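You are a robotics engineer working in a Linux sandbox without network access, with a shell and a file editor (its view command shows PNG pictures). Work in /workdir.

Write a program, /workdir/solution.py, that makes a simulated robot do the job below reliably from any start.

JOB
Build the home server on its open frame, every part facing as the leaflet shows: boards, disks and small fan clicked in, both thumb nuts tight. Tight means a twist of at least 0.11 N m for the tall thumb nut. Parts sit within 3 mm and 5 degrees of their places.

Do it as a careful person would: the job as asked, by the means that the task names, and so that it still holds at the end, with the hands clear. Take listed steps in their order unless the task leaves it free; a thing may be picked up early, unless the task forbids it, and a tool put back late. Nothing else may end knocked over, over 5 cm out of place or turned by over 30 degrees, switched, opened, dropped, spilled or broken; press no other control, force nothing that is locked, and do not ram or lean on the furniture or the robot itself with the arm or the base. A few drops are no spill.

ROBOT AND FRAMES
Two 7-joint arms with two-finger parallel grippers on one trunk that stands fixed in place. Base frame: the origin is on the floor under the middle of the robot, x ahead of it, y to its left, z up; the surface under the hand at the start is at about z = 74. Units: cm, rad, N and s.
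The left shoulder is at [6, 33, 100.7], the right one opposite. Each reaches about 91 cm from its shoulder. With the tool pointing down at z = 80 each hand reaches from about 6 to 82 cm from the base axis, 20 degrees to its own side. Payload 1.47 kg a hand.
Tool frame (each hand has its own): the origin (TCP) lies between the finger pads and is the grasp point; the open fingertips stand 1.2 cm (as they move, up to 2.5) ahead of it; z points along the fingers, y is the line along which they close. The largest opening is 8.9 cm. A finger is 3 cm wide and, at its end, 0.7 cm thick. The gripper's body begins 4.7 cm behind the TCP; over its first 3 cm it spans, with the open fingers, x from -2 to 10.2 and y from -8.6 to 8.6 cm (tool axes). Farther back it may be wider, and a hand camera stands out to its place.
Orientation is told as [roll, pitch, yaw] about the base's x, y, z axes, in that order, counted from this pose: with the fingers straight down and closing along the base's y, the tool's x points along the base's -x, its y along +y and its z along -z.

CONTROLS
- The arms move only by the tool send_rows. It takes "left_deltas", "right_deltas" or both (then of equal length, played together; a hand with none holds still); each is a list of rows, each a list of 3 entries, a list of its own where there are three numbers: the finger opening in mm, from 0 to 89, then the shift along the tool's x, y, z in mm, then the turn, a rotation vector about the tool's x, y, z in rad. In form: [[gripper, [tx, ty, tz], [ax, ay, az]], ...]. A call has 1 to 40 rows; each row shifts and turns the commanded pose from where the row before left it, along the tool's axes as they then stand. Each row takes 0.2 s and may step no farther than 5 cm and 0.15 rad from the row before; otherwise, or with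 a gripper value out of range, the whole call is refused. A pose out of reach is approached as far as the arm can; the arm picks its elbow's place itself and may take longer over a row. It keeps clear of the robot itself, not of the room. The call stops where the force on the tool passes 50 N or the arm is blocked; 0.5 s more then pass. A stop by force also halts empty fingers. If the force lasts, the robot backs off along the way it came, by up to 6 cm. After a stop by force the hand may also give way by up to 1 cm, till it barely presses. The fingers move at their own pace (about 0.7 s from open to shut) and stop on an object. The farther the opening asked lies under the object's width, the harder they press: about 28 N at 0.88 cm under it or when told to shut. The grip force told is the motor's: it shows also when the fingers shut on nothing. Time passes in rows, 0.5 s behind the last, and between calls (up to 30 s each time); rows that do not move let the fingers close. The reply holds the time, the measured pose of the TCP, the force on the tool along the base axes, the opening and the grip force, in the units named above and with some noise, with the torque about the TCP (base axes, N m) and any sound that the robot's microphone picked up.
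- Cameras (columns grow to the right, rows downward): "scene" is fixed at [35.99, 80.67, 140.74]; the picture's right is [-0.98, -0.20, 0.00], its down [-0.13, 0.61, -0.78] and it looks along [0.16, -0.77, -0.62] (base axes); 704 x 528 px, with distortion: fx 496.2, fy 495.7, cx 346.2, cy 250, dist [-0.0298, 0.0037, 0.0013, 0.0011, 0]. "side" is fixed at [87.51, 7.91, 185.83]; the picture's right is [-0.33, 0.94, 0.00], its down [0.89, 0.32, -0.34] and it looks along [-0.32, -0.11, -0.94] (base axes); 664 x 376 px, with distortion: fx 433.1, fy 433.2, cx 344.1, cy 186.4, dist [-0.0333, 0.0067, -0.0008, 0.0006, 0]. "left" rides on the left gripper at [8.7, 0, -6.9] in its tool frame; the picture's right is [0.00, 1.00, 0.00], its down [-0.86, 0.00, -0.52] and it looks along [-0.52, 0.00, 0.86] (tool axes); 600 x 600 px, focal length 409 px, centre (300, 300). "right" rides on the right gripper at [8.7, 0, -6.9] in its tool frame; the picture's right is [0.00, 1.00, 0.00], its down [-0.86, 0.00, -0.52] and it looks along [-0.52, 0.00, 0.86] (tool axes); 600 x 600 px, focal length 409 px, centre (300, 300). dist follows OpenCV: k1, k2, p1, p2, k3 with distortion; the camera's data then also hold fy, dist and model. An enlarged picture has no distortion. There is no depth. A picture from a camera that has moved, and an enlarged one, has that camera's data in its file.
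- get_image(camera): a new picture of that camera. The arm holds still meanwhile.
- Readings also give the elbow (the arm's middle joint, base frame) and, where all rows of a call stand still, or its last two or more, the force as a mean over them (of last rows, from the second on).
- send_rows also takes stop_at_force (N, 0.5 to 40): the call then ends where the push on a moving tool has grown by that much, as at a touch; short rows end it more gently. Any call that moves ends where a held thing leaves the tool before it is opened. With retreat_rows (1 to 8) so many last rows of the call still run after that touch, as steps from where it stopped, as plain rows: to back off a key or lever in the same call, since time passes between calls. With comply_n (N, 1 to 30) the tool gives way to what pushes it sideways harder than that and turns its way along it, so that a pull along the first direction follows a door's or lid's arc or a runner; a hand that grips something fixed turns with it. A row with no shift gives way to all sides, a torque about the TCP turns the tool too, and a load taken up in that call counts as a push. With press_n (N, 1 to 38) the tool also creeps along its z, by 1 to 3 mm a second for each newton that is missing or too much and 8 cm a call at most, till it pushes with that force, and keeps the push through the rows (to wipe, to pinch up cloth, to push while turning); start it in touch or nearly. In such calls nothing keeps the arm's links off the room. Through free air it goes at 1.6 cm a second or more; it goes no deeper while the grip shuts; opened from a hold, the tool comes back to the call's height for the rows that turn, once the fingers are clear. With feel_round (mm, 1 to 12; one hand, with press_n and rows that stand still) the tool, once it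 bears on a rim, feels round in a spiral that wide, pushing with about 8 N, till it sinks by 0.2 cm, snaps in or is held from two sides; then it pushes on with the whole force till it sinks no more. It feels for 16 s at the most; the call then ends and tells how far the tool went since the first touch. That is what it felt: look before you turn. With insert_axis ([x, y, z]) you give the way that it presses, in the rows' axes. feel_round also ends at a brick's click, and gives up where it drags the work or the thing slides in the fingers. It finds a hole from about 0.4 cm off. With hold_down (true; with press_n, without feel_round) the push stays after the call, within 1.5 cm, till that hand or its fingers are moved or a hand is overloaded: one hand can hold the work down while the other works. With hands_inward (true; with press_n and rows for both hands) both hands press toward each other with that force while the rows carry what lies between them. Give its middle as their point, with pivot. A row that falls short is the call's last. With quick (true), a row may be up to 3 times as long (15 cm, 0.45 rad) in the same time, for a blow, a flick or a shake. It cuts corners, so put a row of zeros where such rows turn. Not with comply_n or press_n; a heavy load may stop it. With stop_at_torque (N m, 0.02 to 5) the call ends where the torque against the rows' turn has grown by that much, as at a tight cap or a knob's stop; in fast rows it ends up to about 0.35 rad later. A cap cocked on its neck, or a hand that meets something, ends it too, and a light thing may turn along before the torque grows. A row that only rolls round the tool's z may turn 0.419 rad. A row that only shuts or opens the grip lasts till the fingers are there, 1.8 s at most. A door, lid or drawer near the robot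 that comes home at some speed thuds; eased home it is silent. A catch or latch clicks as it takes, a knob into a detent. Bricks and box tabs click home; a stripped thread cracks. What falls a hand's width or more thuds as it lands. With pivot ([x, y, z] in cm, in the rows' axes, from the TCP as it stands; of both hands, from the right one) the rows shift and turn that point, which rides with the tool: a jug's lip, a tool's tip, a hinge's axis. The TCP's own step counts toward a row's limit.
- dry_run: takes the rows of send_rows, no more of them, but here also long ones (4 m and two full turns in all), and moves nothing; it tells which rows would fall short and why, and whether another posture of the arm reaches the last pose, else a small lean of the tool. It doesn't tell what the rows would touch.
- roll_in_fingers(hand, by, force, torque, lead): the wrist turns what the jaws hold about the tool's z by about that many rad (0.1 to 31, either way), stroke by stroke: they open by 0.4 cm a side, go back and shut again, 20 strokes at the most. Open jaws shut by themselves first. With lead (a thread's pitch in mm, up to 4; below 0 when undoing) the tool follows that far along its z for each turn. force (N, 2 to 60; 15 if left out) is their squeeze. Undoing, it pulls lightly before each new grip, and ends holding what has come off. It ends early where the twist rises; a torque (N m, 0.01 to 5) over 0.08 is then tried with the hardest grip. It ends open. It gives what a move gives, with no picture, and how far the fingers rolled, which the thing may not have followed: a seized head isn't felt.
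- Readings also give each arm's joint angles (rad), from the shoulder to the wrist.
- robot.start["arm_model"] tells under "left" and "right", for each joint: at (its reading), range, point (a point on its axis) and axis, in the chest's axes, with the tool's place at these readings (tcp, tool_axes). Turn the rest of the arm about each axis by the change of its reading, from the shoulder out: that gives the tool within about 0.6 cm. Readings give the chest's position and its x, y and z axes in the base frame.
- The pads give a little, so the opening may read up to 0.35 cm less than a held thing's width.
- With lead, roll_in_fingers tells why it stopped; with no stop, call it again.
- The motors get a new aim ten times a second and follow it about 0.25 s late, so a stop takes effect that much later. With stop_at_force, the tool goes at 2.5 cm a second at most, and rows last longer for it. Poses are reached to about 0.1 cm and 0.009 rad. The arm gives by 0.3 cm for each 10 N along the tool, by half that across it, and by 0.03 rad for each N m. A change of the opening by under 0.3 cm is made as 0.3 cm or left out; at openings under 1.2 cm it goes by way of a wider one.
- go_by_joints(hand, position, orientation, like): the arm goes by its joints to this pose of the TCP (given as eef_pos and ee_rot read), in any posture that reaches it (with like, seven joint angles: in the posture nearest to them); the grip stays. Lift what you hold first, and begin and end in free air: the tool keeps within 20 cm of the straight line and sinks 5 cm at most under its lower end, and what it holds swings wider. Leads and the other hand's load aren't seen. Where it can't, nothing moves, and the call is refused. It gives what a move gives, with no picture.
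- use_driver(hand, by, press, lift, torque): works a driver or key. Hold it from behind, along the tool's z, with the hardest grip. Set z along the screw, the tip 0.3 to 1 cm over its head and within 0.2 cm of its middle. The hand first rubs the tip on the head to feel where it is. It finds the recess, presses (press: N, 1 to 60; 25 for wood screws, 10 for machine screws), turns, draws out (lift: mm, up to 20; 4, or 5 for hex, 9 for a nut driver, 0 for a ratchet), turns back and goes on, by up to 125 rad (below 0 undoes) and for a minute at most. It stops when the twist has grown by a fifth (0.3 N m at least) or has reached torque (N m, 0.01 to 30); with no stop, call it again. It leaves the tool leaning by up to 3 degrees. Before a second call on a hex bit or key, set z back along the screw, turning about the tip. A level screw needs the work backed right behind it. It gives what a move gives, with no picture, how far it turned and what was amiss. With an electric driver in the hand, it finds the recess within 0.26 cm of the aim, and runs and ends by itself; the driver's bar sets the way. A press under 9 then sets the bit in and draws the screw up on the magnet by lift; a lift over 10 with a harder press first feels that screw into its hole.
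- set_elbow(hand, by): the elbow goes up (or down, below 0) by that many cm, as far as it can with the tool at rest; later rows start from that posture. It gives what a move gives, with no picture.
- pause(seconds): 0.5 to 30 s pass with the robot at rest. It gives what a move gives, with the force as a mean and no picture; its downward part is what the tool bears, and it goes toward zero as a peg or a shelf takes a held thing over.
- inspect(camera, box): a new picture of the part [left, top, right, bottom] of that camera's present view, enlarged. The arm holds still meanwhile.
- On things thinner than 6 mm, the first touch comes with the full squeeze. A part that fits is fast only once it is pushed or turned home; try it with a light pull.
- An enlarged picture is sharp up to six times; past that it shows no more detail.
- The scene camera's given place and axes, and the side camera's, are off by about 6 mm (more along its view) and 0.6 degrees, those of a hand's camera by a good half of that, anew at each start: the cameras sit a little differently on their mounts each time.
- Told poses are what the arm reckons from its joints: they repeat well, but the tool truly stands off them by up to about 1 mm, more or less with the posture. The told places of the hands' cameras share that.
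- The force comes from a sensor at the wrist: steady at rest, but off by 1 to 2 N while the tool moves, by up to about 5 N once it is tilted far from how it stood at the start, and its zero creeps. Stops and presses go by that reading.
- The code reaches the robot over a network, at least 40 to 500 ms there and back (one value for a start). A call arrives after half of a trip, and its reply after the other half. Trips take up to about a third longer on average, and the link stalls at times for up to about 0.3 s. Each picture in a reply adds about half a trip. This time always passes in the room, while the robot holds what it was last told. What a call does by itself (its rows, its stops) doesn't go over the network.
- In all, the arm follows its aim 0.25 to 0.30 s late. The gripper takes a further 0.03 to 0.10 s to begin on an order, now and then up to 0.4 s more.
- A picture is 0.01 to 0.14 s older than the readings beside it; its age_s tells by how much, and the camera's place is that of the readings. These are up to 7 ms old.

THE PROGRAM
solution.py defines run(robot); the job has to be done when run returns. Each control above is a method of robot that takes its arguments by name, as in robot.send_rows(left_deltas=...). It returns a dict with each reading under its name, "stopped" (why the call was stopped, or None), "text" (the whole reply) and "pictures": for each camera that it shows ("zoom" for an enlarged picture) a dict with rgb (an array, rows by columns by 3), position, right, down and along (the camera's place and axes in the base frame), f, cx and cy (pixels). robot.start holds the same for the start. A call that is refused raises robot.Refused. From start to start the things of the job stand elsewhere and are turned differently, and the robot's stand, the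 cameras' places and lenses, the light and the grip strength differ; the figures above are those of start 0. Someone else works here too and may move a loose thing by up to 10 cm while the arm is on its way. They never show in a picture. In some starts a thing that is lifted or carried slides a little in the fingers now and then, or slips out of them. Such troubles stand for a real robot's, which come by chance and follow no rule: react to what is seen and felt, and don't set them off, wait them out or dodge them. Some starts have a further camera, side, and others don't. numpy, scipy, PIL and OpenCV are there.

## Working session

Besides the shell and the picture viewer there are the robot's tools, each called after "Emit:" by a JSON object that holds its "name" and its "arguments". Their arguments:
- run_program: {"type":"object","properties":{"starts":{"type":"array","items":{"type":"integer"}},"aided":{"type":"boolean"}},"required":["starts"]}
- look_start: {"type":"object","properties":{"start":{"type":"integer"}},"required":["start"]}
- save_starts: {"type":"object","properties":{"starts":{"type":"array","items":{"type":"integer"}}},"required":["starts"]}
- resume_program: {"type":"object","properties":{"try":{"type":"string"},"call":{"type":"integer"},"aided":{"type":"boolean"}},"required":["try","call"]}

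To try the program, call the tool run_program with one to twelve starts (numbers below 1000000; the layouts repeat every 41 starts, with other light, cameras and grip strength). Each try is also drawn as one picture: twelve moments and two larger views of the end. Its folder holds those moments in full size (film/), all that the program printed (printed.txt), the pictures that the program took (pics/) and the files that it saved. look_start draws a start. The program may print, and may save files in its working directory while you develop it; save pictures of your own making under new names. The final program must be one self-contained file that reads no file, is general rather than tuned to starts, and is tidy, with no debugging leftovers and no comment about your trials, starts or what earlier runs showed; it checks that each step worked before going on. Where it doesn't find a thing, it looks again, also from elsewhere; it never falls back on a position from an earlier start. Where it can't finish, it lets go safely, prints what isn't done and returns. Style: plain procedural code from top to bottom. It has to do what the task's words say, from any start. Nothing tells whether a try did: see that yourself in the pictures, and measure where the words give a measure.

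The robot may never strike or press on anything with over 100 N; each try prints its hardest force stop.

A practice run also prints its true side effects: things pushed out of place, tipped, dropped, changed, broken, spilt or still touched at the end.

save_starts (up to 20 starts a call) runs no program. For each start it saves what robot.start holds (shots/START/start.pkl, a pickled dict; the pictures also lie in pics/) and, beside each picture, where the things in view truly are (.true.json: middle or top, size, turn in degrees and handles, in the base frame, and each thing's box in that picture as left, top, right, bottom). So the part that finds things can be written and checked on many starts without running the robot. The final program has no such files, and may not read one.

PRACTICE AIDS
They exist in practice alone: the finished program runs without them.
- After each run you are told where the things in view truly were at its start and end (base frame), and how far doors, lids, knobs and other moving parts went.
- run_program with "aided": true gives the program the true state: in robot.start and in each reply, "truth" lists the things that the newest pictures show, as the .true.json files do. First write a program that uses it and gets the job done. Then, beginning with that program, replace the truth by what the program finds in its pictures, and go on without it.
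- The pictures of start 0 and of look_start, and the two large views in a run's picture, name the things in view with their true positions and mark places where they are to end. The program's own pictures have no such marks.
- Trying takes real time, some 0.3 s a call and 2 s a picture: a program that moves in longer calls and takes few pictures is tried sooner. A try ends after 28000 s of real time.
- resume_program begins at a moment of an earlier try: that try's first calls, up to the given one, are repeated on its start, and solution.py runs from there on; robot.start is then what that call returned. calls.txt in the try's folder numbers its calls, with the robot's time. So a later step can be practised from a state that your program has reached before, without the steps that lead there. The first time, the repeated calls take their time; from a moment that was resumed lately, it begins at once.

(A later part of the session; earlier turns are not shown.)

```bash
cd /workdir; cat src/40_kinematics.py src/45_clearance.py src/50_motion.py src/55_looking.py
```

```text
# ---------------------------------------------------------------- the arms' kinematics

TOOL_DOWN = np.diag([-1.0, 1.0, -1.0])
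EASY_POSTURE = np.array([0.0, 0.0, 0.0, 1.9, 0.0, 1.2, 0.0])
JOINT_MARGIN = 0.16


def arm_model(reading, hand):
    told = reading['arm_model'][hand]
    chest = pose(reading['chest position'], np.array(reading['chest axes']).T)
    axes = unit(np.array(told['axis']) @ chest[:3, :3].T)
    tool = pose(told['tcp'], Rotation.from_matrix(np.array(told['tool_axes']).T).as_matrix())
    return dict(at=np.array(told['at']), limits=np.array(told['range']).T + [[JOINT_MARGIN], [-JOINT_MARGIN]],
                points=apply(chest, told['point']), axes=axes, tool=chest @ tool,
                skews=np.array([np.cross(np.eye(3), axis) for axis in axes]))


def forward(model, joints):
    """Tool poses, and points on and directions of the joints' axes, for rows of joint angles."""
    T = np.tile(np.eye(4), (len(joints), 1, 1))
    link, points, axes = T.copy(), [], []
    for angle, point, axis, skew in zip((joints - model['at']).T, model['points'], model['axes'], model['skews']):
        points.append(T[:, :3, :3] @ point + T[:, :3, 3])
        axes.append(T[:, :3, :3] @ axis)
        angle = angle[:, None, None]
        link[:, :3, :3] = np.eye(3) + np.sin(angle) * skew + (1 - np.cos(angle)) * (skew @ skew)
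        link[:, :3, 3] = point - link[:, :3, :3] @ point
        T = T @ link
    return T @ model['tool'], np.stack(points, 1), np.stack(axes, 1)


def postures(model, goals, start=None):
    """Elbow-up joint angles for tool poses, and whether they reach them with the wrist not bent back."""
    goals = np.asarray(goals)
    low, high = model['limits']
    if start is None:
        wrist = goals[:, :3, 3] - 18 * goals[:, :3, 2] - model['points'][0]
        joints = np.tile(EASY_POSTURE, (len(goals), 1))
        joints[:, 0] = np.arctan2(wrist[:, 1], wrist[:, 0]) * model['axes'][0, 2]
    else:
        joints = np.broadcast_to(start, (len(goals), 7)).copy()
    for count in range(24):
        T, points, axes = forward(model, joints)
        twist = Rotation.from_matrix(goals[:, :3, :3] @ T[:, :3, :3].transpose(0, 2, 1)).as_rotvec()
        if count == 0 and start is None:
            joints[:, 6] = wrapped(np.sum(twist * axes[:, 6], 1))
            continue
        error = np.hstack([goals[:, :3, 3] - T[:, :3, 3], 25 * twist])
        jacobian = np.concatenate([np.cross(axes, T[:, None, :3, 3] - points), 25 * axes], 2)
        free = count < 8 and start is None
        if not free:
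            pull = np.einsum('nji,ni->nj', jacobian, error)
            jacobian *= ~((joints <= low) & (pull < 0) | (joints >= high) & (pull > 0))[..., None]
        ease = -joints * [0, 0, 0.4, 0, 0.2, 0, 0] * (count < 16)
        square = jacobian.transpose(0, 2, 1) @ jacobian + (1.0 + 0.5 * np.sum(error ** 2, 1))[:, None, None] * np.eye(6)
        rest = error - np.einsum('nji,nj->ni', jacobian, ease)
        joints += ease + (jacobian @ np.linalg.solve(square, rest[..., None]))[..., 0]
        joints = np.c_[np.clip(joints, low, high)[:, :6], wrapped(joints[:, 6])] if free else np.clip(joints, low, high)
    return joints, (np.linalg.norm(error, axis=1) < 0.1) & (joints[:, 5] > -0.1)


def strain(joints):
    """A cost for postures with the elbow nearly straight or folded, or the wrist near its limits."""
    over = np.maximum([1.1 - joints[:, 3], joints[:, 3] - 2.4, 0.5 - joints[:, 5], np.abs(joints[:, 6]) - 2.7], 0)
    return np.where(joints[:, 3] > 0.5, [2, 6, 4, 4] @ over ** 2, np.inf)


# ---------------------------------------------------------------- keeping clear of things

def box_gaps(poses, first, second):
    """The least gap between two sets of boxes (middles, halves), for poses of the first in the second."""
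    axes, own = np.broadcast_to(np.eye(3), (len(poses), 3, 3)), poses[:, :3, :3].transpose(0, 2, 1)
    crossed = np.cross(axes[:, :, None], own[:, None]).reshape(-1, 9, 3)
    axes = np.concatenate([axes, own, unit(crossed + 1e-7)], 1)
    own = axes @ poses[:, :3, :3]
    apart = (own @ first[0].T + axes @ poses[:, :3, 3:])[..., None] - (axes @ second[0].T)[:, :, None]
    reach = (np.abs(own) @ first[1].T)[..., None] + (np.abs(axes) @ second[1].T)[:, :, None]
    return (np.abs(apart) - reach).max(1).min((1, 2))


def clearance(form, poses, things, enough=3.0):
    """For each pose of a shape, its gap to the nearest of the things; below 0 they overlap."""
    poses = np.asarray(poses).reshape(-1, 4, 4)
    least = np.full(len(poses), enough)
    for item in things:
        local, pair = inverse(item['T']) @ poses, (form, item['shape'])
        rough = box_gaps(local, *[(each['middle'][None], each['half'][None]) for each in pair])
        near = np.flatnonzero((rough < least) & (least > -0.3))
        boxes = [((each['high'] + each['low']) / 2, (each['high'] - each['low']) / 2) for each in pair]
        for some in np.array_split(near, len(near) // 200 + 1) if len(near) else []:
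            least[some] = np.minimum(least[some], box_gaps(local[some], *boxes))
    return least


def corners(form):
    """The corners of all of a shape's boxes."""
    ends = np.array(np.meshgrid([0, 1], [0, 1], [0, 1])).reshape(3, -1).T
    return np.where(ends[:, None], form['high'], form['low']).reshape(-1, 3)


# ---------------------------------------------------------------- moving the arms

HANDS = ('left', 'right')
OPEN = 8.9
CEILING = TABLE + 10.5
WATCHED = np.array([58.0, 5.0, TABLE + 10])


class Trouble(Exception):
    """A step did not go as it should."""


def shun(job, hand, T, why):
    """Gives up a tool pose, which the next plans are to keep away from."""
    job[hand]['shunned'].append(T)
    raise Trouble(why)


def other_hand(hand):
    return HANDS[hand == 'left']


def tool(job, hand):
    return job[hand]['tool']


def tool_is_at(job, hand, T):
    job[hand]['tool'] = T
    if job[hand]['held']:
        put_at(job[hand]['held'], T @ job[hand]['in hand'])


def joints_of(job, hand):
    return np.array(job['now'][hand + '_joint angles'])


def opening_of(job, hand):
    return job['now'][hand + '_gripper_width']


def force_on(job, hand):
    return np.array(job['now'][hand + '_wrist_force'])


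def hear(job, reply):
    heard = ' '.join(line for line in reply['text'].lower().split('\n') if line.startswith('heard'))
    job['clicks'] += 'snap' in heard or 'click' in heard
    return reply


def take_in(job, reply):
    """Notes a reply's readings and sounds, and moves held things along with the hands."""
    job['now'].update(reply)
    hear(job, reply)
    for hand in HANDS:
        axes = Rotation.from_euler('xyz', reply[hand + '_ee_rot']).as_matrix() @ TOOL_DOWN
        tool_is_at(job, hand, pose(reply[hand + '_eef_pos'], axes))
    for hand in HANDS:
        arm = job[hand]
        if arm['held'] and (opening_of(job, hand) < (arm['width'] + arm['asked']) / 2 or 'left the tool' in str(reply['stopped'])):
            kind, arm['held'] = arm['held']['kind'], None
            raise Trouble('the %s slipped out of the fingers' % kind)
    return reply


def hand_as_thing(job, hand, swell=0.0):
    return thing('hand', tool(job, hand), hand_shape(opening_of(job, hand), swell))


def obstacles(job, hand):
    """All that this hand, with what it holds, must keep clear of."""
    return without(job['things'], job[hand]['held']) + job['bounds'] + [hand_as_thing(job, other_hand(hand))]


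def room_for(job, hand, poses, things):
    """The gap between the things and the hand with its load, for each pose."""
    arm, poses = job[hand], np.asarray(poses)
    gaps = clearance(hand_shape(opening_of(job, hand)), poses, things)
    if arm['held']:
        gaps = np.minimum(gaps, clearance(arm['held']['shape'], poses @ arm['in hand'], things))
    return gaps


def steps_between(start, goal, step):
    distance, angle = difference(start, goal)
    count = int(np.ceil(max(distance / step, angle / min(0.14, 0.04 * step + 0.02), 1e-6)))
    return [blend(start, goal, (k + 1) / count) for k in range(count)]


def play(job, hand, poses, **options):
    """Sends one row for each pose, beginning where the tool is now."""
    before, rows = tool(job, hand), []
    for after in poses:
        change, before = inverse(before) @ after, after
        rows.append([10 * job[hand]['asked'], list(10 * change[:3, 3]), list(rotation_vector(change))])
    for first in range(0, len(rows), 40):
        reply = take_in(job, job['robot'].send_rows(**{hand + '_deltas': rows[first:first + 40]}, **options))
        if reply['stopped']:
            break
    return reply


def move(job, hand, *goals, step=3.0, **options):
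    """Goes straight from goal to goal, by 'step' cm in each row."""
    poses = [tool(job, hand)]
    for goal in goals:
        poses += steps_between(poses[-1], goal, step)
    return play(job, hand, poses[1:], **options)


def set_fingers(job, hand, opening):
    if abs(opening - job[hand]['asked']) > 0.05:
        job[hand]['asked'] = float(np.clip(opening, 0, OPEN))
        play(job, hand, [tool(job, hand)])
    return opening_of(job, hand)


def swing(job, hand, goal, like):
    """Goes by the joints into this posture or, where the robot refuses that, by rows along the same way."""
    angles = Rotation.from_matrix(goal[:3, :3] @ TOOL_DOWN).as_euler('xyz')
    try:
        return take_in(job, job['robot'].go_by_joints(hand=hand, position=list(goal[:3, 3]), orientation=list(angles),
                                                      like=list(like)))
    except job['robot'].Refused:
        return move(job, hand, *forward(job[hand]['model'], np.linspace(joints_of(job, hand), like, 8)[1:-1])[0], goal)


def lifted(job, hand, T, extra):
    """A pose over the given one from which the hand and its load pass over everything on the table."""
    arm = job[hand]
    points = corners(hand_shape(opening_of(job, hand)))
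    if arm['held']:
        points = np.vstack([points, apply(arm['in hand'], corners(arm['held']['shape']))])
    T = raised(T, max(CEILING + extra - apply(T, points)[:, 2].min(), 0))
    inward = unit((arm['model']['points'][0] - T[:3, 3]) * [1, 1, 0])
    options = np.array([shift(*inward * distance) @ T for distance in (0, 1, 2, 3.5, 5, 8, 12, 18, -4, -8)])
    joints, reached = postures(arm['model'], options)
    best = np.argmax(reached & (room_for(job, hand, options, job['bounds']) > 1.5))
    return options[best], joints[best]


def route(job, hand, goal):
    """Poses over the start and over the goal, and postures between them, such that the swing is clear."""
    model, here = job[hand]['model'], tool(job, hand)
    cover = thing('cover', np.eye(4), shape(box('unknown', (job['table'][0] - 5, 200), 200, (0, CEILING - 1.5))))
    for extra in (0, 3, 7, 12, 18):
        (leave, _), (arrive, last) = lifted(job, hand, here, extra), lifted(job, hand, goal, extra)
        first = postures(model, [leave], joints_of(job, hand))[0][0]
        for tuck in (0, 0.3, 0.6):
            share = np.linspace(0, 1, 25)[:, None]
            joints = first + share * (last - first) + tuck * np.sin(np.pi * share) * [0, -1, 0, 0.8, 0, 0.2, 0]
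            if room_for(job, hand, forward(model, joints)[0], obstacles(job, hand) + [cover]).min() > 0.3:
                return leave, joints[[8, 16, 24] if tuck else [12, 24] if abs(last - first)[0] > 1 else [24]], arrive
    shun(job, hand, goal, 'there is no clear way for the %s arm' % hand)


def go(job, hand, goal):
    """Brings the tool to a pose in free air: straight if it is near, else over the things on the table."""
    arm, here = job[hand], tool(job, hand)
    near = np.abs(postures(arm['model'], [goal])[0][0] - joints_of(job, hand)).max() < 0.7
    if near and room_for(job, hand, steps_between(here, goal, 1.0), obstacles(job, hand)).min() > 1.0:
        reply = move(job, hand, goal)
    else:
        leave, joints, arrive = route(job, hand, goal)
        if difference(here, leave)[0] > 0.3:
            move(job, hand, leave)
        for T, like in zip([*forward(arm['model'], joints)[0][:-1], arrive], joints):
            reply = swing(job, hand, T, like)
        if difference(arrive, goal)[0] > 0.3:
            reply = move(job, hand, goal)
    if difference(tool(job, hand), goal)[0] > 1.5:
        shun(job, hand, goal, 'the %s arm did not get through (%s)' % (hand, reply['stopped']))


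def resting_place(job, hand):
    """The tool pose of a folded arm, whose camera watches the middle of the table from beside its shoulder."""
    sight = WATCHED - job[hand]['model']['points'][0] - [12, 9 if hand == 'left' else -9, 16]
    return aimed(job, hand, WATCHED, np.linalg.norm(sight), np.arctan2(sight[1], sight[0]), np.arccos(-unit(sight)[2]))


def park(job, hand):
    """Folds an empty arm up, out of the other's way."""
    if not job[hand]['held'] and difference(tool(job, hand), resting_place(job, hand))[0] > 2:
        go(job, hand, resting_place(job, hand))
        set_fingers(job, hand, OPEN)


def travel(job, hand, goal):
    park(job, other_hand(hand))
    go(job, hand, goal)


# ---------------------------------------------------------------- looking with the hand cameras

PICTURE_SIZE = 600
CAMERA_SLANT = 0.543


def camera_pose(told):
    axes = Rotation.from_matrix(np.column_stack([told['right'], told['down'], told['along']]))
    return pose(told['position'], axes.as_matrix())


def make_view(job, told, hand):
    """A picture with its camera's pose, and the hands that may hide parts of it."""
    tool_is_at(job, hand, camera_pose(told) @ inverse(job[hand]['camera']))
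    hands = [hand_as_thing(job, each, 0.3) for each in HANDS]
    return dict(T=camera_pose(told) @ job[hand]['mount'], f=told['f'], centre=np.array([told['cx'], told['cy']]),
                hand=hand, hands=hands, rgb=told['rgb'], log=np.log(told['rgb'].astype(np.float32) + 8))


def picture(job, hand, points=None, border=1.5):
    """A hand camera's picture, enlarged to show these points with a border (cm) round them."""
    if points is None:
        return make_view(job, hear(job, job['robot'].get_image(camera=hand))['pictures'][hand], hand)
    lens = dict(job[hand]['lens'], T=tool(job, hand) @ job[hand]['camera'] @ job[hand]['mount'])
    pixels, depth = project(lens, points)
    rim = (border * lens['f'] / depth)[:, None]
    low, high = np.clip([(pixels - rim).min(0), (pixels + rim).max(0)], 0, PICTURE_SIZE)
    size = int(np.clip((high - low).max(), 110, PICTURE_SIZE))
    left, top = np.clip((low + high - size) / 2, 0, PICTURE_SIZE - size).astype(int).tolist()
    reply = hear(job, job['robot'].inspect(camera=hand, box=[left, top, left + size, top + size]))
    return make_view(job, reply['pictures']['zoom'], hand)


def aimed(job, hand, target, distance, heading, slant):
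    """The tool pose whose camera looks at the target, slanting from the vertical toward the heading."""
    T = turn(0, 0, heading) @ turn(0, CAMERA_SLANT - slant, 0) @ pose(axes=TOOL_DOWN)
    return pose(target - apply(T @ job[hand]['camera'], [0, 0, distance])) @ T


def vantages(job, hand, target, distance):
    """Headings from which a hand can look at the target, with the tool pose for each."""
    found = {}
    for slant in (0.55, 0.3, 0.8, 0.05):
        headings = [heading for heading in range(0, 360, 30) if heading not in found]
        poses = [aimed(job, hand, target, distance, np.radians(heading), slant) for heading in headings]
        if poses:
            joints, reached = postures(job[hand]['model'], poses)
            reached &= (joints[:, 3] > 0.8) & (room_for(job, hand, poses, obstacles(job, hand)) > 2.5)
            found.update({heading: T for heading, T, good in zip(headings, poses, reached) if good})
    return found


def calibrate(job, hand, item, views):
    """Finds how the camera really sits on a hand, from its pictures of one thing taken from all round."""
    about, so_far = pose(middle_of(item)), np.zeros(12)
    spread = [0.35] * 3 + [0.007] * 3 + [1.5, 1.5, 1e-4, 1e-5, 1e-5, 0.1]
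    for reach in (1.6, 1.2, 0.9, 0.6, 0.4, 0.3, 0.2, 0.2):
        lines = [(view, outline(view, item, job['things'])) for view in views]
        lines = [(view, line) for view, line in lines if len(line['points']) >= 4]
        offsets, strengths = [np.vstack(part) for part in zip(*[find_edges(view, line, reach) for view, line in lines])]
        rows = np.vstack([np.hstack([-motion_rows(line, view['T']), motion_rows(line, about)]) for view, line in lines])
        grain = np.concatenate([0.6 / line['scale'] + 0.008 for _, line in lines])
        step = solve_edges(rows, offsets, strengths, grain, reach, spread, so_far)
        so_far += step
        item['T'] = pose_change(step[6:], about) @ item['T']
        change = pose_change(step[:6], np.eye(4))
        job[hand]['mount'] = job[hand]['mount'] @ change
        for view in views:
            view['T'] = view['T'] @ change
```

```bash
cd /workdir; cat src/60_grips.py src/65_planning.py src/70_seats.py
```

```text
# ---------------------------------------------------------------- ways to hold a part

# For each part, the boxes that may be gripped: x, y and z range, the axes along which the fingers
# may close, how deep they reach, the most they may lean (degrees), and a cost.
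GRIP_PLACES = {
    'board': [((-8.5, -6.1), (-4.45, 6.75), (0.16, 3.35), 'x', 2.4, 30, 0)],
    'processor': [((-1.95, 1.95), (-1.95, 1.95), (0, 0.7), 'xy', 0.42, 30, 0)],
    'memory': [((-0.35, 0.35), (-6.65, 6.65), (0.6, 3.4), 'x', 1.4, 45, 0),
               ((-0.35, 0.35), (-6.65, 6.65), (0, 3.4), 'z', 0.6, 15, 1)],
    'cooler': [((-2.78, 2.78), (-2.55, 2.55), (0.8, 3.55), 'x', 1.9, 45, 0),
               ((-2.78, 2.78), (-2.55, 2.55), (0.8, 3.2), 'y', 1.4, 45, 0.5),
               ((-2.78, 2.78), (-2.55, 2.55), (0, 3.3), 'z', 2.0, 45, 2)],
    'nut': [((-0.82, 0.82), (-0.82, 0.82), (2.8, 4.2), 'x', 1.5, 45, 0)],
    'small fan': [((-2.5, 2.5), (-2.5, 2.5), (0, 1.4), 'xy', 0.9, 30, 0)],
    'card': [((-1.8, 2.4), (-0.62, 0.62), (2.2, 5.6), 'y', 2.0, 45, 0),
             ((-4.0, 4.0), (-0.62, 0.62), (0, 5.6), 'z', 1.1, 60, 0)],
    'disk': [((-0.35, 0.35), (-5.0, 5.0), (0, 7.0), 'x', 2.2, 45, 0),
             ((-0.35, 0.35), (-5.0, 5.0), (0, 7.0), 'z', 0.6, 15, 1)],
    'power supply': [((-2.0, 2.0), (-7.5, 7.5), (0, 8.15), 'x', 3.4, 60, 0),
                     ((-2.0, 2.0), (-7.5, 7.5), (0, 8.15), 'z', 3.0, 45, 1)],
    'large fan': [((-4.0, 4.0), (-1.25, 1.25), (0, 8.0), 'y', 2.6, 45, 0),
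                  ((-4.0, 4.0), (-1.25, 1.25), (0, 8.0), 'xz', 2.6, 45, 0.2)],
    'frame': [((x, x + 1.1), (7.7, 10.9), (PLATE, 3.4), 'xy', 1.8, 45, 0) for x in (-14.35, -6.75, -4.35, 3.25)]
    + [((11.4, 16.2), (y, y + 1.5), (PLATE, 2.4), 'x', 1.2, 45, 0) for y in (-10.4, 3.9)],
}
FINGER_HALF = 1.6
HEAVY = ('board', 'power supply')


def loose(width):
    """The opening with which the fingers come and go."""
    return min(width + 0.9, OPEN)


def variants(kind):
    """The turns about its upright axis that leave a part as it was."""
    count = SYMMETRY.get(kind, 1)
    return [turn(0, 0, 2 * np.pi * k / count) for k in range(count)]


def tool_at_tip(tip, closing, down, lean, opening):
    """The tool pose whose fingers lean about their closing axis and reach down as far as 'tip'."""
    side = np.cross(closing, down)
    along = np.cos(lean) * down + np.sin(lean) * side
    aside = np.clip(lean / 0.78, -1, 1) * np.cos(lean) * side - abs(np.sin(lean)) * down
    return pose(tip + FINGER_HALF * aside - fingertip(opening) * along,
                np.column_stack([np.cross(closing, along), closing, along]))


def square_grips(kind):
    """Grips with the pads flat on a part: tool pose in the part's axes, width, way down and cost."""
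    for *ranges, axes, depth, most, cost in GRIP_PLACES[kind]:
        middle, size = np.mean(ranges, 1), np.ptp(ranges, axis=1)
        for closing, down, flip, sign, deep in itertools.product(axes, range(3), (1, -1), (1, -1), (1, 0.66)):
            closing = 'xyz'.index(closing)
            if down == closing or (deep < 1 and depth * deep < 0.85) or (deep < 1 and kind == 'nut'):
                continue
            free, way = 3 - closing - down, sign * np.eye(3)[down]
            count = int(max(size[free] / 2 - 0.8, 0) // 1.2)
            for offset, lean in itertools.product(range(-count, count + 1), range(-most, most + 1, 15)):
                tip = middle + way * (min(depth, size[down] - 0.2) * deep - size[down] / 2) + 1.2 * offset * np.eye(3)[free]
                lever = (tip - SHAPES[kind]['middle'])[free] / (1.7 if kind in HEAVY else 4.0)
                yield dict(T=tool_at_tip(tip, flip * np.eye(3)[closing], way, np.radians(lean), size[closing]),
                           width=size[closing], down=way, cost=cost + (lean / 60) ** 2 + lever ** 2 + 1 - deep)


def tipping_grips():
    """Grips across the top of a power supply that stands too far off for a square one: it tips into them."""
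    for tilt, flip, offset in itertools.product(np.radians(np.r_[-42:0:6, 6:43:6]), (1, -1), (0, -1.5, 1.5, -3, 3)):
        along, closing = np.array([np.sin(tilt), 0, -np.cos(tilt)]), np.array([np.cos(tilt), 0, np.sin(tilt)])
        width = (4.0 + 2.6 * abs(np.sin(tilt))) / np.cos(tilt)
        tip = np.sign(tilt) * (np.array([2.0, 0, 0]) - closing * width / 2) + [0, offset, 8.15] + 2.6 * along
        tipped = dict(T=tool_at_tip(np.array([0, offset, 5.6]), [flip, 0, 0], -UP, 0, 4.0), width=4.0)
        yield dict(T=tool_at_tip(tip, flip * closing, along, 0, width), width=width, down=-UP, then=tipped,
                   cost=5 + (tilt / 0.3) ** 2 + abs(offset))


def grips_on(kind):
    """All ways to hold a part in which the open hand is clear of it."""
    found, itself = list(square_grips(kind)), [thing(kind, np.eye(4))]
    for width in {grip['width'] for grip in found}:
        same = [grip for grip in found if grip['width'] == width]
        for opening in (width + 0.25, loose(width)):
            for grip, gap in zip(same, clearance(hand_shape(opening), [grip['T'] for grip in same], itself)):
                grip['cost'] += 0 if gap > 0.03 else np.inf
    found = [grip for grip in found if np.isfinite(grip['cost'])]
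    if kind == 'nut':
        return [dict(grip, T=spin @ grip['T'], down=apply(spin, grip['down'])) for grip in found for spin in variants(kind)[:6]]
    return found + list(tipping_grips() if kind == 'power supply' else [])


def as_held(grip):
    return grip.get('then', grip)


def hover_over(T):
    return backed(T, 3.0) @ shift(0, 0, -4.0)


def pose_costs(job, hand, poses, widths, things):
    """What it costs a hand to come down to each pose and leave it again; infinite where it cannot."""
    model, wrists = job[hand]['model'], poses[:, :3, 3] - 25 * poses[:, :3, 2]
    costs = np.where(wrists[:, 2] > TABLE + 13, (np.arccos(np.clip(-poses[:, 2, 2], -1, 1)) / 0.9) ** 2, np.inf)
    costs[np.linalg.norm(wrists - model['points'][0], axis=1) > 80] = np.inf
    apart = np.linalg.norm((np.array([poses[:, :3, 3], wrists]) - resting_place(job, other_hand(hand))[:3, 3])[..., :2], axis=2)
    costs += np.where(apart.min(0) > 18, (np.maximum(32 - apart.min(0), 0) / 6) ** 2, np.inf)
    for T in job[hand]['shunned']:
        costs += 4 * (np.linalg.norm(poses[:, :3, 3] - T[:3, 3], axis=1) < 12) * (poses[:, :3, 2] @ T[:3, 2] > 0.9)
    for path in (poses, raised(poses, 8.0), hover_over(poses)):
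        alive = np.flatnonzero(np.isfinite(costs))
        if len(alive):
            joints, reached = postures(model, path[alive])
            costs[alive] += np.where(reached, strain(joints), np.inf)
    for width in set(widths):
        for path, opening, heed in [(poses, width, 0.5), (poses, loose(width), 1), (backed(poses, 1.5), loose(width), 0.5),
                                    (backed(poses, 3.0), loose(width), 0.5), (hover_over(poses), loose(width), 0.5)]:
            alive, form = np.flatnonzero(np.isfinite(costs) & (widths == width)), hand_shape(opening)
            gaps = clearance(form, path[alive], things + job['bounds'][1:], 0.8)
            clear = (gaps > 0.02) & (clearance(form, path[alive], job['bounds'][:1], 0.8) > 0.02)
            costs[alive] += np.where(clear, heed * 2 * (0.8 - gaps) ** 2, np.inf)
    return costs


# ---------------------------------------------------------------- planning a part's way

REGRIP = 3.0
ON_FACE, ON_BACK, UPRIGHT = turn(np.pi / 2, 0, 0), turn(-np.pi / 2, 0, 0), np.eye(4)
ON_LEFT, ON_RIGHT, UPSIDE_DOWN = turn(0, -np.pi / 2, 0), turn(0, np.pi / 2, 0), turn(np.pi, 0, 0)
ALL_SIDES = [UPRIGHT, ON_FACE, ON_BACK, ON_LEFT, ON_RIGHT, UPSIDE_DOWN]

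# How a part stands on the table so that the next grip can take it to its seat, and how else it may rest.
STANDS = {'card': [ON_LEFT], 'memory': [], 'disk': []}
RESTS = {'card': [ON_FACE, ON_BACK], 'memory': [ON_LEFT, ON_RIGHT], 'disk': [ON_LEFT, ON_RIGHT], 'board': [UPRIGHT],
         'nut': [UPRIGHT, ON_FACE], 'processor': [UPRIGHT, UPSIDE_DOWN], 'small fan': [UPRIGHT, UPSIDE_DOWN]}

# A way is a cost and its legs. A leg is a hand, its grip and the pose to which it brings the part.
NO_WAY = (np.inf, [])


def cheapest(*ways):
    return min([NO_WAY, *ways], key=lambda way: way[0])


def cost_table(job, hand, item, poses, grips, slope=0.3):
    """The cost of holding a part with each grip (columns) at each of its poses (rows).
    'slope' is how far from level the fingers may close."""
    if not len(poses) or not grips:
        return np.full((len(poses), len(grips)), np.inf)
    tools = np.asarray(poses)[:, None] @ np.array([grip['T'] for grip in grips])
    usable = np.abs(tools[..., 2, 1]) < slope
    widths = np.broadcast_to([grip['width'] for grip in grips], usable.shape)
    costs = np.full(usable.shape, np.inf)
    costs[usable] = pose_costs(job, hand, tools[usable], widths[usable], without(job['things'], item))
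    return costs


def shortlist(grips, costs, each=2):
    """The cheapest few usable grips for each direction of the hand, with their costs."""
    chosen, counts = [], {}
    for index in np.argsort(costs)[:np.isfinite(costs).sum()]:
        key = tuple(np.round(grips[index]['T'][:3, 1:3].ravel(), 1) + 0)
        counts[key] = counts.get(key, 0) + 1
        if counts[key] <= each:
            chosen.append(index)
    return [grips[index] for index in chosen], costs[chosen]


def fit_for_seat(item, grip):
    """A nut has to be held along its axis to be turned."""
    return item['kind'] != 'nut' or grip['T'][2, 2] < -0.998


def ways_to_take(job, item):
    """For each hand, the grips that come down on a part as it lies, and their costs."""
    grips = [grip for grip in job['grips'][item['kind']] if (item['T'][:3, :3] @ grip['down'])[2] < -0.45]
    return {hand: (grips, cost_table(job, hand, item, [item['T']], grips, 0.75)[0] + [grip['cost'] for grip in grips])
            for hand in HANDS}


def ways_to_bring(job, item, poses, grips):
    """For each hand, these grips and their costs at each of the poses."""
    grips = [grip for grip in grips if as_held(grip) is grip]
    return {hand: (grips, cost_table(job, hand, item, poses, grips) + [grip['cost'] for grip in grips]) for hand in HANDS}


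def spots(job, item, rests):
    """Poses on the bare table, within easy reach, in which a part can be put down in one of these ways."""
    (rows, columns), others = table_area(job), without(job['things'], item)
    room = cv2.distanceTransform(np.uint8(job['bare']), cv2.DIST_L2, 5) * CELL
    places = np.stack(np.meshgrid(rows, columns, [0], indexing='ij'), 3)[::8, ::8].reshape(-1, 3)
    free = np.minimum(room[::8, ::8].ravel(), clearance(shape(box('unknown', 0.1, 0.1, (TABLE + 0.1, TABLE + 9))),
                                                        [pose(place) for place in places], others, 9))
    reach = np.array([np.linalg.norm((places - job[hand]['model']['points'][0])[:, :2], axis=1) for hand in HANDS])
    merit, found = np.where(free > 3, free, -99) - 0.3 * np.maximum(np.abs(reach - 55) - 8, 0).sum(0), []
    for _ in range(9):
        place = places[merit.argmax()]
        merit[np.linalg.norm(places - place, axis=1) < 9] = -999
        for rest, yaw in itertools.product(rests, range(0, 360, 30)):
            T = pose(place) @ turn(0, 0, np.radians(yaw)) @ resting(item['kind'], rest)
            cells = (apply(T, corners(item['shape']))[:, :2] - [rows[0], columns[0]]) / CELL
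            if room[tuple(np.clip(cells, 0, np.array(room.shape) - 1).astype(int).T)].min() > 1.0:
                found.append(T)
    gaps = clearance(item['shape'], found, others)
    return [T for T, gap in zip(found, gaps) if gap > 1.5]


def carries(job, item, takes, poses, onward=0.0):
    """The cheapest way for one hand to bring a part to one of the poses, with the cost of going on from there."""
    ways, onward = [], np.broadcast_to(onward, len(poses))
    poses, onward = [T for T, cost in zip(poses, onward) if np.isfinite(cost)], onward[np.isfinite(onward)]
    for hand, (grips, costs) in takes.items():
        table = cost_table(job, hand, item, poses, [as_held(grip) for grip in grips]) + costs + onward[:, None]
        ways += [(cost, [(hand, grip, T)]) for T, row in zip(poses, table) for grip, cost in zip(grips, row)]
    return cheapest(*ways)


def onward_costs(job, item, stands, bringings, count):
    """For each pose on the table, the least cost of carrying the part on from there, with so many of the best grips."""
    least = np.full(len(stands), np.inf)
    for hand, (grips, table) in bringings.items():
        grips, costs = shortlist(grips, table.min(0, initial=np.inf), 1)
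        least = np.minimum(least, (cost_table(job, hand, item, stands, grips[:count]) + costs[:count]).min(1, initial=np.inf))
    return least


def meeting(job, item, giver, giving, taking):
    """The cost and the pose in mid-air at which two hands best hold a part with these grips."""
    inward = [0, -1, 0] if giver == 'left' else [0, 1, 0]
    facing = pose(axes=Rotation.align_vectors([inward], [giving['T'][:3, 2] - taking['T'][:3, 2]])[0].as_matrix())
    poses = [shift(job['table'][0] + ahead, y, TABLE + 17) @ turn(0, roll, 0) @ facing @ shift(*-item['shape']['middle'])
             for ahead in (9, 17) for y in (-10, 0, 10) for roll in np.radians(range(0, 360, 20))]
    costs = (cost_table(job, giver, item, poses, [giving], 2) + cost_table(job, other_hand(giver), item, poses, [taking], 2))[:, 0]
    return costs.min(), poses[costs.argmin()]


def hand_overs(job, item, takes, seatings, goals):
    """The cheapest way in which one hand picks a part up and the other takes it from there to its seat."""
    ways = []
    for giver in HANDS:
        taker, pairs = other_hand(giver), []
        grips, table = seatings[taker]
        for index in np.flatnonzero(np.isfinite(table.min(0))):
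            taking, (givings, costs) = grips[index], shortlist(*takes[giver], 12)
            there = [thing('hand', taking['T'] @ shift(0, 0, -back), hand_shape(loose(taking['width']))) for back in (0, 3, 7)]
            for giving, cost in zip(givings, costs):
                if as_held(giving) is giving and giving['T'][:3, 2] @ taking['T'][:3, 2] < 0.3:
                    pairs.append((cost + table[:, index].min(), giving, taking, there, goals[table[:, index].argmin()]))
        clear = []
        for cost, giving, taking, there, goal in sorted(pairs, key=lambda pair: pair[0])[:1500]:
            gap = clearance(hand_shape(loose(giving['width'])), [giving['T'], giving['T'] @ shift(0, 0, -3)], there, 2.0).min()
            if gap > 0.3:
                clear.append((cost + 2 * (2.0 - gap), giving, taking, goal))
        for cost, giving, taking, goal in sorted(clear, key=lambda pair: pair[0])[:10]:
            extra, T = meeting(job, item, giver, giving, taking)
            ways.append((cost + extra, [(giver, giving, T), (taker, taking, goal)]))
    return cheapest(*ways)


def plan(job, item, goals, regrip):
    """The legs of the best next carry of a part toward one of the goals: straight there, to a stand on the table
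    (at the cost 'regrip'), from hand to hand, or else to a handier place, where it rests or falls flat."""
    takes, kind = ways_to_take(job, item), item['kind']
    way = carries(job, item, {hand: shortlist(grips, np.where([fit_for_seat(item, grip) for grip in grips], costs, np.inf), 8)
                              for hand, (grips, costs) in takes.items()}, goals)
    if way[0] > regrip + 0.5 or not way[1]:
        few, stands = {hand: shortlist(*each) for hand, each in takes.items()}, spots(job, item, STANDS.get(kind, [UPRIGHT]))
        seatings = ways_to_bring(job, item, goals, [grip for grip in job['grips'][kind] if fit_for_seat(item, grip)])
        onward = onward_costs(job, item, stands, seatings, 12)
        way = cheapest(way, carries(job, item, few, stands, regrip + onward))
        if not way[1] and kind not in ('nut', 'card'):
            way = hand_overs(job, item, takes, seatings, goals)
        if not way[1]:
            rests, best = spots(job, item, RESTS.get(kind, ALL_SIDES)), [stands[k] for k in np.argsort(onward)[:8]]
            onward = onward_costs(job, item, rests, ways_to_bring(job, item, best, job['grips'][kind]), 40)
            way = carries(job, item, few, rests, np.minimum(onward, 20) + [6 * (1 - T[2, 2]) for T in rests])
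        if not way[1]:
            way = carries(job, item, few, spots(job, item, [pose(axes=item['T'][:3, :3])]))
    note('plan', kind, round(way[0], 1), *[(h, g['T'][:3, 2], g['T'][:3, 3], round(float(g['width']), 1), T[:3, 3], T[2, :3]) for h, g, T in way[1]]) #D
    if not way[1]:
        raise Trouble('there is no way to take hold of the %s' % kind)
    return way[1]


# ---------------------------------------------------------------- the leaflet's steps

def on_board(x, y, z):
    return tuple(np.add(BOARD_AT, (x, y, z)))


# Each step: the part, its places on the frame, how far it slides in, the height over its place from which on
# it must be caught on a rim, and where to press it till it clicks.
STEPS = [('board', [BOARD_AT], 0.7, 0.45, (1.7, -1.4, 0.16)),
         ('processor', [on_board(-0.8, 2.2, 0.62)], 0.3, 0.14, None),
         ('memory', [on_board(4.7, 1.2, 0.26), on_board(7.1, 1.2, 0.26)], 0.6, 0.42, (0, 0, 3.4)),
         ('cooler', [on_board(-0.8, 2.2, 1.16)], 1.4, 0.45, None),
         ('nut', [on_board(*stud, 1.94) for stud in STUDS], 1.2, 0.75, None),
         ('small fan', [on_board(-0.8, 2.2, 4.36)], 0.4, 0.5, (0, 0, 1.4)),
         ('card', [on_board(-1.5, -6.6, 0.26)], 0.6, 0.4, (0, 0, 5.6)),
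         ('disk', [(6.0, -2.5, PLATE), (8.8, -2.5, PLATE)], 2.2, 0.5, (0, 0, 7.0)),
         ('power supply', [(13.8, -2.5, PLATE)], 1.6, 0.3, None),
         ('large fan', [(-10.0, 9.3, PLATE), (0.0, 9.3, PLATE)], 2.6, 0.3, None)]


def leaflet_steps():
    return [dict(kind=kind, seat=shift(*place), slide=slide, rim=rim, point=point)
            for kind, places, slide, rim, point in STEPS for place in places]


def goals_of(job, step):
    """The poses in which a part sits rightly in its seat."""
    return [job['frame']['T'] @ step['seat'] @ spin for spin in variants(step['kind'])]


def nearest_goal(job, item, step):
    return min(goals_of(job, step), key=lambda T: difference(item['T'], T)[1])


def is_seated(job, item, step, slack=0.33):
    goal = nearest_goal(job, item, step)
    angle = np.arccos(min(item['T'][2, 2], 1)) if item['kind'] == 'nut' else difference(item['T'], goal)[1]
    return np.linalg.norm(middle_of(item) - apply(goal, item['shape']['middle'])) < slack and angle < slack / 4
```

```bash
cd /workdir; cat src/80_survey.py src/85_handling.py
```

```text
# ---------------------------------------------------------------- taking stock

# Each hand's views of its half of the table: target (x, y), heading, slant (degrees) and distance.
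SURVEY = [((64, 10), 180, 10, 48), ((80, 36), 170, 2, 47), ((58, 50), 130, 22, 48), ((56, 50), 40, 32, 54),
          ((58, 10), 0, 28, 52)]
LEVEL, UNEVEN = [1, 1, 1e-4, 1e-5, 1e-5, 0.15], [1.5, 1.5, 0.5, 0.1, 0.1, 0.15]
FOUND = 0.38

# The loose things in the order in which they are searched for, and how each is laid out: turn and height of its foot.
STOCK = ['board', 'holder', 'memory', 'memory', 'disk', 'disk', 'power supply', 'large fan', 'large fan', 'cooler',
         'small fan', 'card', 'processor', 'nut', 'nut']
LAID_OUT = {'board': [(UPRIGHT, 0.7)], 'memory': [(UPRIGHT, 0.6)], 'disk': [(UPRIGHT, 0.6)], 'processor': [(UPRIGHT, 1.0)],
            'card': [(ON_FACE, -0.2), (ON_BACK, -0.2), (UPRIGHT, 0.6)], 'nut': [(ON_FACE, 0), (UPRIGHT, 0)]}
HOLDER_SLOTS = {'memory': (-8.4, -4.2, 4.2, 8.4), 'disk': (-8.4, -4.2, 4.2, 8.4), 'card': (0,)}


def set_bounds(job, front, right, left):
    """The table, and the walls that may stand close to its ends."""
    job['table'] = (front, right, left)
    solids = [box('unknown', (front, 200), (right, left), (0, TABLE)),
              box('unknown', (-50, 200), (right - 50, right - 9), (0, 250)),
              box('unknown', (-50, 200), (left + 9, left + 50), (0, 250))]
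    job['bounds'] = [thing('room', own_shape=shape(each)) for each in solids]


def begin(robot):
    job = dict(robot=robot, now={}, things=[], clicks=0, grips={kind: grips_on(kind) for kind in GRIP_PLACES},
               frame=thing('frame'), loose=[thing(kind) for kind in STOCK])
    for hand in HANDS:
        job[hand] = dict(model=arm_model(robot.start, hand), held=None, asked=OPEN, mount=np.eye(4), shunned=[])
    take_in(job, robot.start)
    for hand in HANDS:
        told = robot.start['pictures'][hand]
        job[hand].update(camera=inverse(tool(job, hand)) @ camera_pose(told),
                         lens=dict(f=told['f'], centre=np.array([told['cx'], told['cy']])))
    set_bounds(job, 25, -55, 65)
    return job


def survey_views(job, aside=0.0):
    """Pictures of the whole table from high up, with the headings turned aside by this angle."""
    views = []
    for hand, side in zip(HANDS, (1, -1)):
        for (x, y), heading, slant, distance in SURVEY:
            T = aimed(job, hand, np.array([x, side * y, TABLE]), distance, side * np.radians(heading) + aside, np.radians(slant))
            if postures(job[hand]['model'], [T])[1][0] and room_for(job, hand, [T], job['bounds'])[0] > 1.5:
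                travel(job, hand, T)
                views.append(picture(job, hand))
    return views


def views_round(job, hand, target, distance):
    """Pictures of one place from about four sides."""
    toward = (job[hand]['model']['points'][0] - target) * [1, 1, 0]
    places = vantages(job, hand, target + unit(toward) * max(np.linalg.norm(toward) - 56, 0), distance)
    views = []
    for T in sorted(places.values(), key=lambda T: postures(job[hand]['model'], [T])[0][0, 6])[1::max(len(places) // 4, 1)]:
        travel(job, hand, T)
        take_in(job, job['robot'].pause(seconds=0.5))
        views.append(picture(job, hand))
    return views


def nearer_hand(job, point):
    return min(HANDS, key=lambda hand: np.linalg.norm(job[hand]['model']['points'][0] - point))


def table_area(job):
    front, right, left = job['table']
    return np.arange(front - 6, front + 66, CELL), np.arange(right - 3, left + 3, CELL)


def find_table(job, views):
    area = np.arange(10, 115, CELL), np.arange(-90, 100, CELL)
    bare = evidence(views, area, TABLE, 0) > 0.4
    rows, columns = np.flatnonzero(bare.sum(1) > 60), np.flatnonzero(bare.sum(0) > 40)
    if len(rows) and len(columns):
        set_bounds(job, area[0][rows[0]], *area[1][columns[[0, -1]]])


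def find_leaflet(job, views):
    """The leaflet's stand is in the arms' way, so it joins the bounds."""
    (rows, columns), foot, spread = table_area(job), thing('leaflet foot'), [2, 2, 0.4, 0.02, 0.02, 0.15]
    rough = guesses(views, (rows[90:], columns[60:-60]), foot, resting('leaflet foot', turn(-0.53, 0, 0), TABLE + 0.5),
                    3, np.arange(-126, -50, 4))
    leaflet = thing('leaflet', best_match(foot, [T for _, T in rough], views, job['things'], spread)[1])
    if fit(leaflet, views, job['things'], spread, reaches=(2.0, 1.2, 0.7)) > 0.5:
        job['bounds'].append(leaflet)
        job['things'].append(leaflet)


def rough_poses(job, item, views, fallen):
    """Where a thing seems to be: as it is laid out or, if it may have fallen, on any side and on top of other things."""
    kind = item['kind']
    rests = LAID_OUT.get(kind, [(UPRIGHT, 0)])
    if fallen:
        rests = rests + list(itertools.product(RESTS.get(kind, ALL_SIDES), (0, PLATE, 1.8, 3.5, 6.0)))
    rough = sum((guesses(views, table_area(job), item, resting(kind, R, TABLE + foot), 3) for R, foot in rests), [])
    rough = [T for _, T in sorted(rough, key=lambda guess: -guess[0])[:min(3 + len(rests), 16)]]
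    return rough + [holder['T'] @ shift(x, 0, 0.6) @ turn(0, 0, np.pi / 2 * way * (kind == 'card'))
                    for holder in job['things'] if holder['kind'] == 'holder'
                    for x in HOLDER_SLOTS.get(kind, ()) for way in ((1, -1) if kind == 'card' else (1,))]


def locate(job, item, views, poses, fallen=False):
    """Adds a thing to the known ones if the views show it near one of these poses, rather level than askew."""
    score, T = best_match(item, poses, views, job['things'], UNEVEN if item['uneven'] else LEVEL)
    if fallen and not item['uneven']:
        askew = best_match(item, poses, views, job['things'], UNEVEN)
        if askew[0] > max(score + 0.06, FOUND):
            (score, T), item['uneven'] = askew, True
    note('found' if score > FOUND else 'MISSED', item['kind'], round(score, 2), len(poses), told_pose(copy_at(item, T)), item['uneven']) #D
    if score > FOUND:
        put_at(item, T)
        job['things'] += group_of(item)
        for view in views:
            explain(view, item)


def find_things(job, views, items, suspect=None):
    """Finds these things anew: where they were, else anywhere on the table, else wherever they may have fallen."""
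    known = [item for item in without(items, suspect) if among(item, job['things'])]
    job['things'] = without(job['things'], *sum(map(group_of, items), []))
    for view in views:
        study(view, job['things'])
    job['bare'] = evidence(views, table_area(job), TABLE, 0) > 0.3
    for item in known:
        locate(job, item, views, [item['T']])
    for item in without(items, suspect, *job['things']):
        locate(job, item, views, rough_poses(job, item, views, False))
    if suspect:
        seated = [suspect['T']] if clearance(suspect['shape'], suspect['T'], job['things'])[0] < 0.2 else []
        locate(job, suspect, views, seated + rough_poses(job, suspect, views, True), True)


def look_again(job, suspect=None, aside=0.0):
    """Surveys the table anew, and looks closely round the place where a suspect part was last."""
    views = survey_views(job, aside)
    if suspect and suspect['T'][2, 3] > TABLE - 10:
        place = np.r_[middle_of(suspect)[:2], TABLE + 2]
        job['things'] = without(job['things'], suspect)
        views += views_round(job, nearer_hand(job, place), place, 30)
    keep_views(job, views, suspect) #D
    find_things(job, views, [job['frame']] + job['loose'], suspect)
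    if not among(job['frame'], job['things']):
        raise Trouble('the frame is not to be seen')


def take_stock(job):
    """Finds the table, the frame and all parts, and calibrates the hand cameras on the frame."""
    for hand in HANDS:
        move(job, hand, pose(job[hand]['model']['points'][0] * [1, 1.2, 1] + [33, 0, 6], tool(job, hand)[:3, :3]), step=4.5)
    views, frame = [], job['frame']
    for aside in (0, 0.4, -0.4):
        if not among(frame, job['things']):
            views += survey_views(job, aside)
            for view in views:
                study(view, [])
            find_table(job, views)
            find_things(job, views, [frame])
    if not among(frame, job['things']):
        raise Trouble('the frame is not to be seen')
    find_leaflet(job, views)
    for hand in HANDS[::-1]:
        own = [view for view in views if view['hand'] == hand]
        calibrate(job, hand, frame, own + views_round(job, hand, middle_of(frame), 24))
        note('mount', hand, job[hand]['mount'][:3, 3], rotation_vector(job[hand]['mount']) * 1000, told_pose(frame)) #D
    keep_views(job, views, None) #D
    find_things(job, views, job['loose'])


# ---------------------------------------------------------------- picking up and putting down

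HELD_FAST, SLID = [0.15, 0.05, 0.03, 0.005, 0.008, 0.008], [0.5, 0.05, 0.6, 0.01, 0.15, 0.01]
SEEN = 0.45


def level_nut(item):
    """Turns a lying nut about its own axis till its y points up, as its grips are laid out that way."""
    if item['kind'] == 'nut' and abs(item['T'][2, 2]) < 0.7:
        item['T'] = item['T'] @ turn(0, 0, -np.arctan2(item['T'][2, 0], item['T'][2, 1]))


def look_closely(job, hand, item, spread):
    """Fits a thing anew from where the hand is."""
    view, before = picture(job, hand, corners_of(item), 2.5), item['T']
    tries = []
    for x, y in [(0, 0), (0.7, 0), (-0.7, 0), (0, 0.7), (0, -0.7)]:
        put_at(item, shift(x, y, 0) @ before)
        tries.append((fit(item, [view], job['things'], spread) - 0.1 * bool(tries), item['T']))
        if tries[-1][0] > 0.7:
            break
    share, T = max(tries, key=lambda each: each[0])
    put_at(item, T) #D
    note('see', item['kind'], round(share, 2), item['seen'], len(tries), told_pose(item), 'moved', told_change(before, item['T'])) #D
    snap(job, 'see ' + item['kind'], view, [item]) #D
    put_at(item, T if share >= SEEN else before)
    if share < SEEN:
        raise Trouble('the %s is not where it was' % item['kind'])


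def look_in_hand(job, hand, view, *side_views):
    """Finds how the held part sits in the fingers, where it may have slid."""
    item, here = job[hand]['held'], tool(job, hand)
    before, others = item['T'], without(job['things'], item)
    fit(item, [view], others, HELD_FAST, here, (0.4, 0.2, 0.12, 0.1))
    note('in hand', item['kind'], item['seen'], told_change(inverse(here) @ before, inverse(here) @ item['T']), opening_of(job, hand)) #D
    tries = [(fit(copy_at(item, item['T']), [view, *side_views], others, np.divide(HELD_FAST, 3), here, (0.1,)) + 0.06, item['T'])]
    for drop in (0, 0.8, 1.6) if side_views else (0,):
        slid = copy_at(item, backed(here, -drop) @ inverse(here) @ before)
        share = fit(slid, [view, *side_views], others, SLID, here, (1.2, 0.8, 0.4, 0.2, 0.12, 0.1))
        note('   two', round(tries[0][0] - .06, 2), round(share, 2), slid['seen'], told_change(inverse(here) @ item['T'], inverse(here) @ slid['T'])) if not drop or share > tries[0][0] else 0 #D
        if share > SEEN and np.abs(corners_of(slid) - corners_of(item)).max() > 0.15:
            tries.append((share, slid['T']))
    item['T'] = max(tries, key=lambda each: each[0])[1]
    if item['T'] is not tries[0][1]: note('  SLID', told_change(inverse(here) @ before, inverse(here) @ item['T'])) #D
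    job[hand]['in hand'] = inverse(here) @ item['T']


def trim(job, hand, goal):
    """Takes out what a move has left between the tool and its goal."""
    for _ in range(2):
        distance, angle = difference(tool(job, hand), goal)
        if distance + 6 * angle > 0.09:
            move(job, hand, goal, step=0.5, stop_at_force=8)


def take_hold(job, hand, item, grip, *approach):
    """Brings the open fingers round a part and shuts them, which centres it between the pads."""
    goal, held = item['T'] @ grip['T'], as_held(grip)
    if not move(job, hand, *approach, goal, step=0.4, stop_at_force=6)['stopped']:
        trim(job, hand, goal)
    elif difference(tool(job, hand), goal)[0] < 0.35:
        move(job, hand, raised(tool(job, hand), 0.06))
        put_at(item, raised(item['T'], tool(job, hand)[2, 3] - goal[2, 3]))
    else:
        shun(job, hand, goal, 'the fingers touched something on their way to the %s' % item['kind'])
    width = set_fingers(job, hand, max(held['width'] - 1.5, 0))
    note('grip', item['kind'], grip['width'], width) #D
    if not held['width'] - 0.45 < width < grip['width'] + 0.3:
        shun(job, hand, goal, 'the fingers did not shut properly on the %s' % item['kind'])
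    error = inverse(tool(job, hand)) @ item['T'] @ grip['T']
    in_hand = shift(error[0, 3], 0, error[2, 3]) @ turn(0, rotation_vector(error)[1], 0) @ inverse(held['T'])
    job[hand].update({'held': item, 'in hand': in_hand, 'width': min(width, held['width'] + 0.1)})


def grasp(job, hand, item, grip):
    """Comes down over a resting thing, looks at it and takes hold of it."""
    if not among(item, job['things']):
        raise Trouble('the %s is not to be seen' % item['kind'])
    travel(job, hand, hover_over(item['T'] @ grip['T']))
    look_closely(job, hand, item, [0.7, 0.7, 0.1, 0.015, 0.015, 0.12] if item['uneven'] else [0.7, 0.7, 0.01, 0.006, 0.006, 0.12])
    level_nut(item)
    item['taken from'] = item['T']
    set_fingers(job, hand, loose(grip['width']))
    take_hold(job, hand, item, grip, backed(item['T'] @ grip['T'], 3.5))


def pick_up(job, hand, item, grip):
    grasp(job, hand, item, grip)
    if as_held(grip) is grip:
        view = picture(job, hand, corners_of(item))
        look_in_hand(job, hand, view)
        snap(job, 'hold ' + item['kind'], view, [item]) #D
    else:
        toward = -tool(job, hand)[:3, 2] * [1, 1, 0]
        move(job, hand, pose(8.0 * toward) @ tool(job, hand), step=0.4, stop_at_force=15)
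        note('tipped', opening_of(job, hand), force_on(job, hand)) #D
    here = tool(job, hand)
    play(job, hand, steps_between(here, raised(here, 2.5), 0.4) + steps_between(raised(here, 2.5), raised(here, 7.0), 1.2))


def bring(job, hand, T):
    """Carries the held part to this pose in free air."""
    travel(job, hand, T @ inverse(job[hand]['in hand']))


def open_up(job, hand):
    job[hand]['held'] = None
    set_fingers(job, hand, loose(job[hand]['width'] + 0.1))


def withdraw(job, hand):
    """Draws the hand back to where it can look at what it has left."""
    here = tool(job, hand)
    play(job, hand, steps_between(here, backed(here, 3.0), 0.6) + steps_between(backed(here, 3.0), hover_over(here), 1.5))


def put_down(job, hand, T):
    item = job[hand]['held']
    bring(job, hand, raised(T, 3.0))
    look_in_hand(job, hand, picture(job, hand, corners_of(item)))
    goal = T @ inverse(job[hand]['in hand'])
    if not move(job, hand, raised(goal, 2.5), raised(goal, 0.6), step=0.5, stop_at_force=5)['stopped']:
        move(job, hand, raised(goal, -1.0), step=0.1, stop_at_force=3)
    note('down', item['kind'], told_change(T, item['T']), force_on(job, hand)) #D
    open_up(job, hand)
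    withdraw(job, hand)
    item.update(T=raised(item['T'], T[2, 3] - item['T'][2, 3]), uneven=False)


def hand_over(job, giver, T, grip):
    """The other hand takes the held part in mid-air, with this grip."""
    item, taker = job[giver]['held'], other_hand(giver)
    bring(job, giver, T)
    look_in_hand(job, giver, picture(job, giver, corners_of(item)))
    go(job, taker, item['T'] @ grip['T'] @ shift(0, 0, -12))
    set_fingers(job, taker, loose(grip['width']))
    for back in (8, 4.5):
        move(job, taker, item['T'] @ grip['T'] @ shift(0, 0, -back), step=0.5, stop_at_force=5)
        look_closely(job, taker, item, [0.3, 0.3, 0.3, 0.03, 0.03, 0.03])
        job[giver]['in hand'] = inverse(tool(job, giver)) @ item['T']
    take_hold(job, taker, item, grip, item['T'] @ grip['T'] @ shift(0, 0, -3.5))
    open_up(job, giver)
    move(job, giver, tool(job, giver) @ shift(0, 0, -10), step=1.0)


def free_hands(job):
    """Draws both hands out of where they are, and puts down what they hold."""
    for hand in sorted(HANDS, key=lambda each: bool(job[each]['held'])):
        item = job[hand]['held']
        if not item and opening_of(job, hand) > job[hand]['asked'] + 0.2:
            set_fingers(job, hand, loose(opening_of(job, hand)))
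        if room_for(job, hand, [tool(job, hand)], obstacles(job, hand))[0] < 2.0:
            withdraw(job, hand)
        if item:
            places = [item['taken from']] + spots(job, item, [UPRIGHT] + RESTS.get(item['kind'], ALL_SIDES[1:]))
            grip = dict(T=inverse(job[hand]['in hand']), width=job[hand]['width'])
            legs = carries(job, item, {hand: ([grip], np.zeros(1))}, places, 3.0 * (np.arange(len(places)) > 0))[1]
            put_down(job, hand, legs[0][2] if legs else places[0])
```

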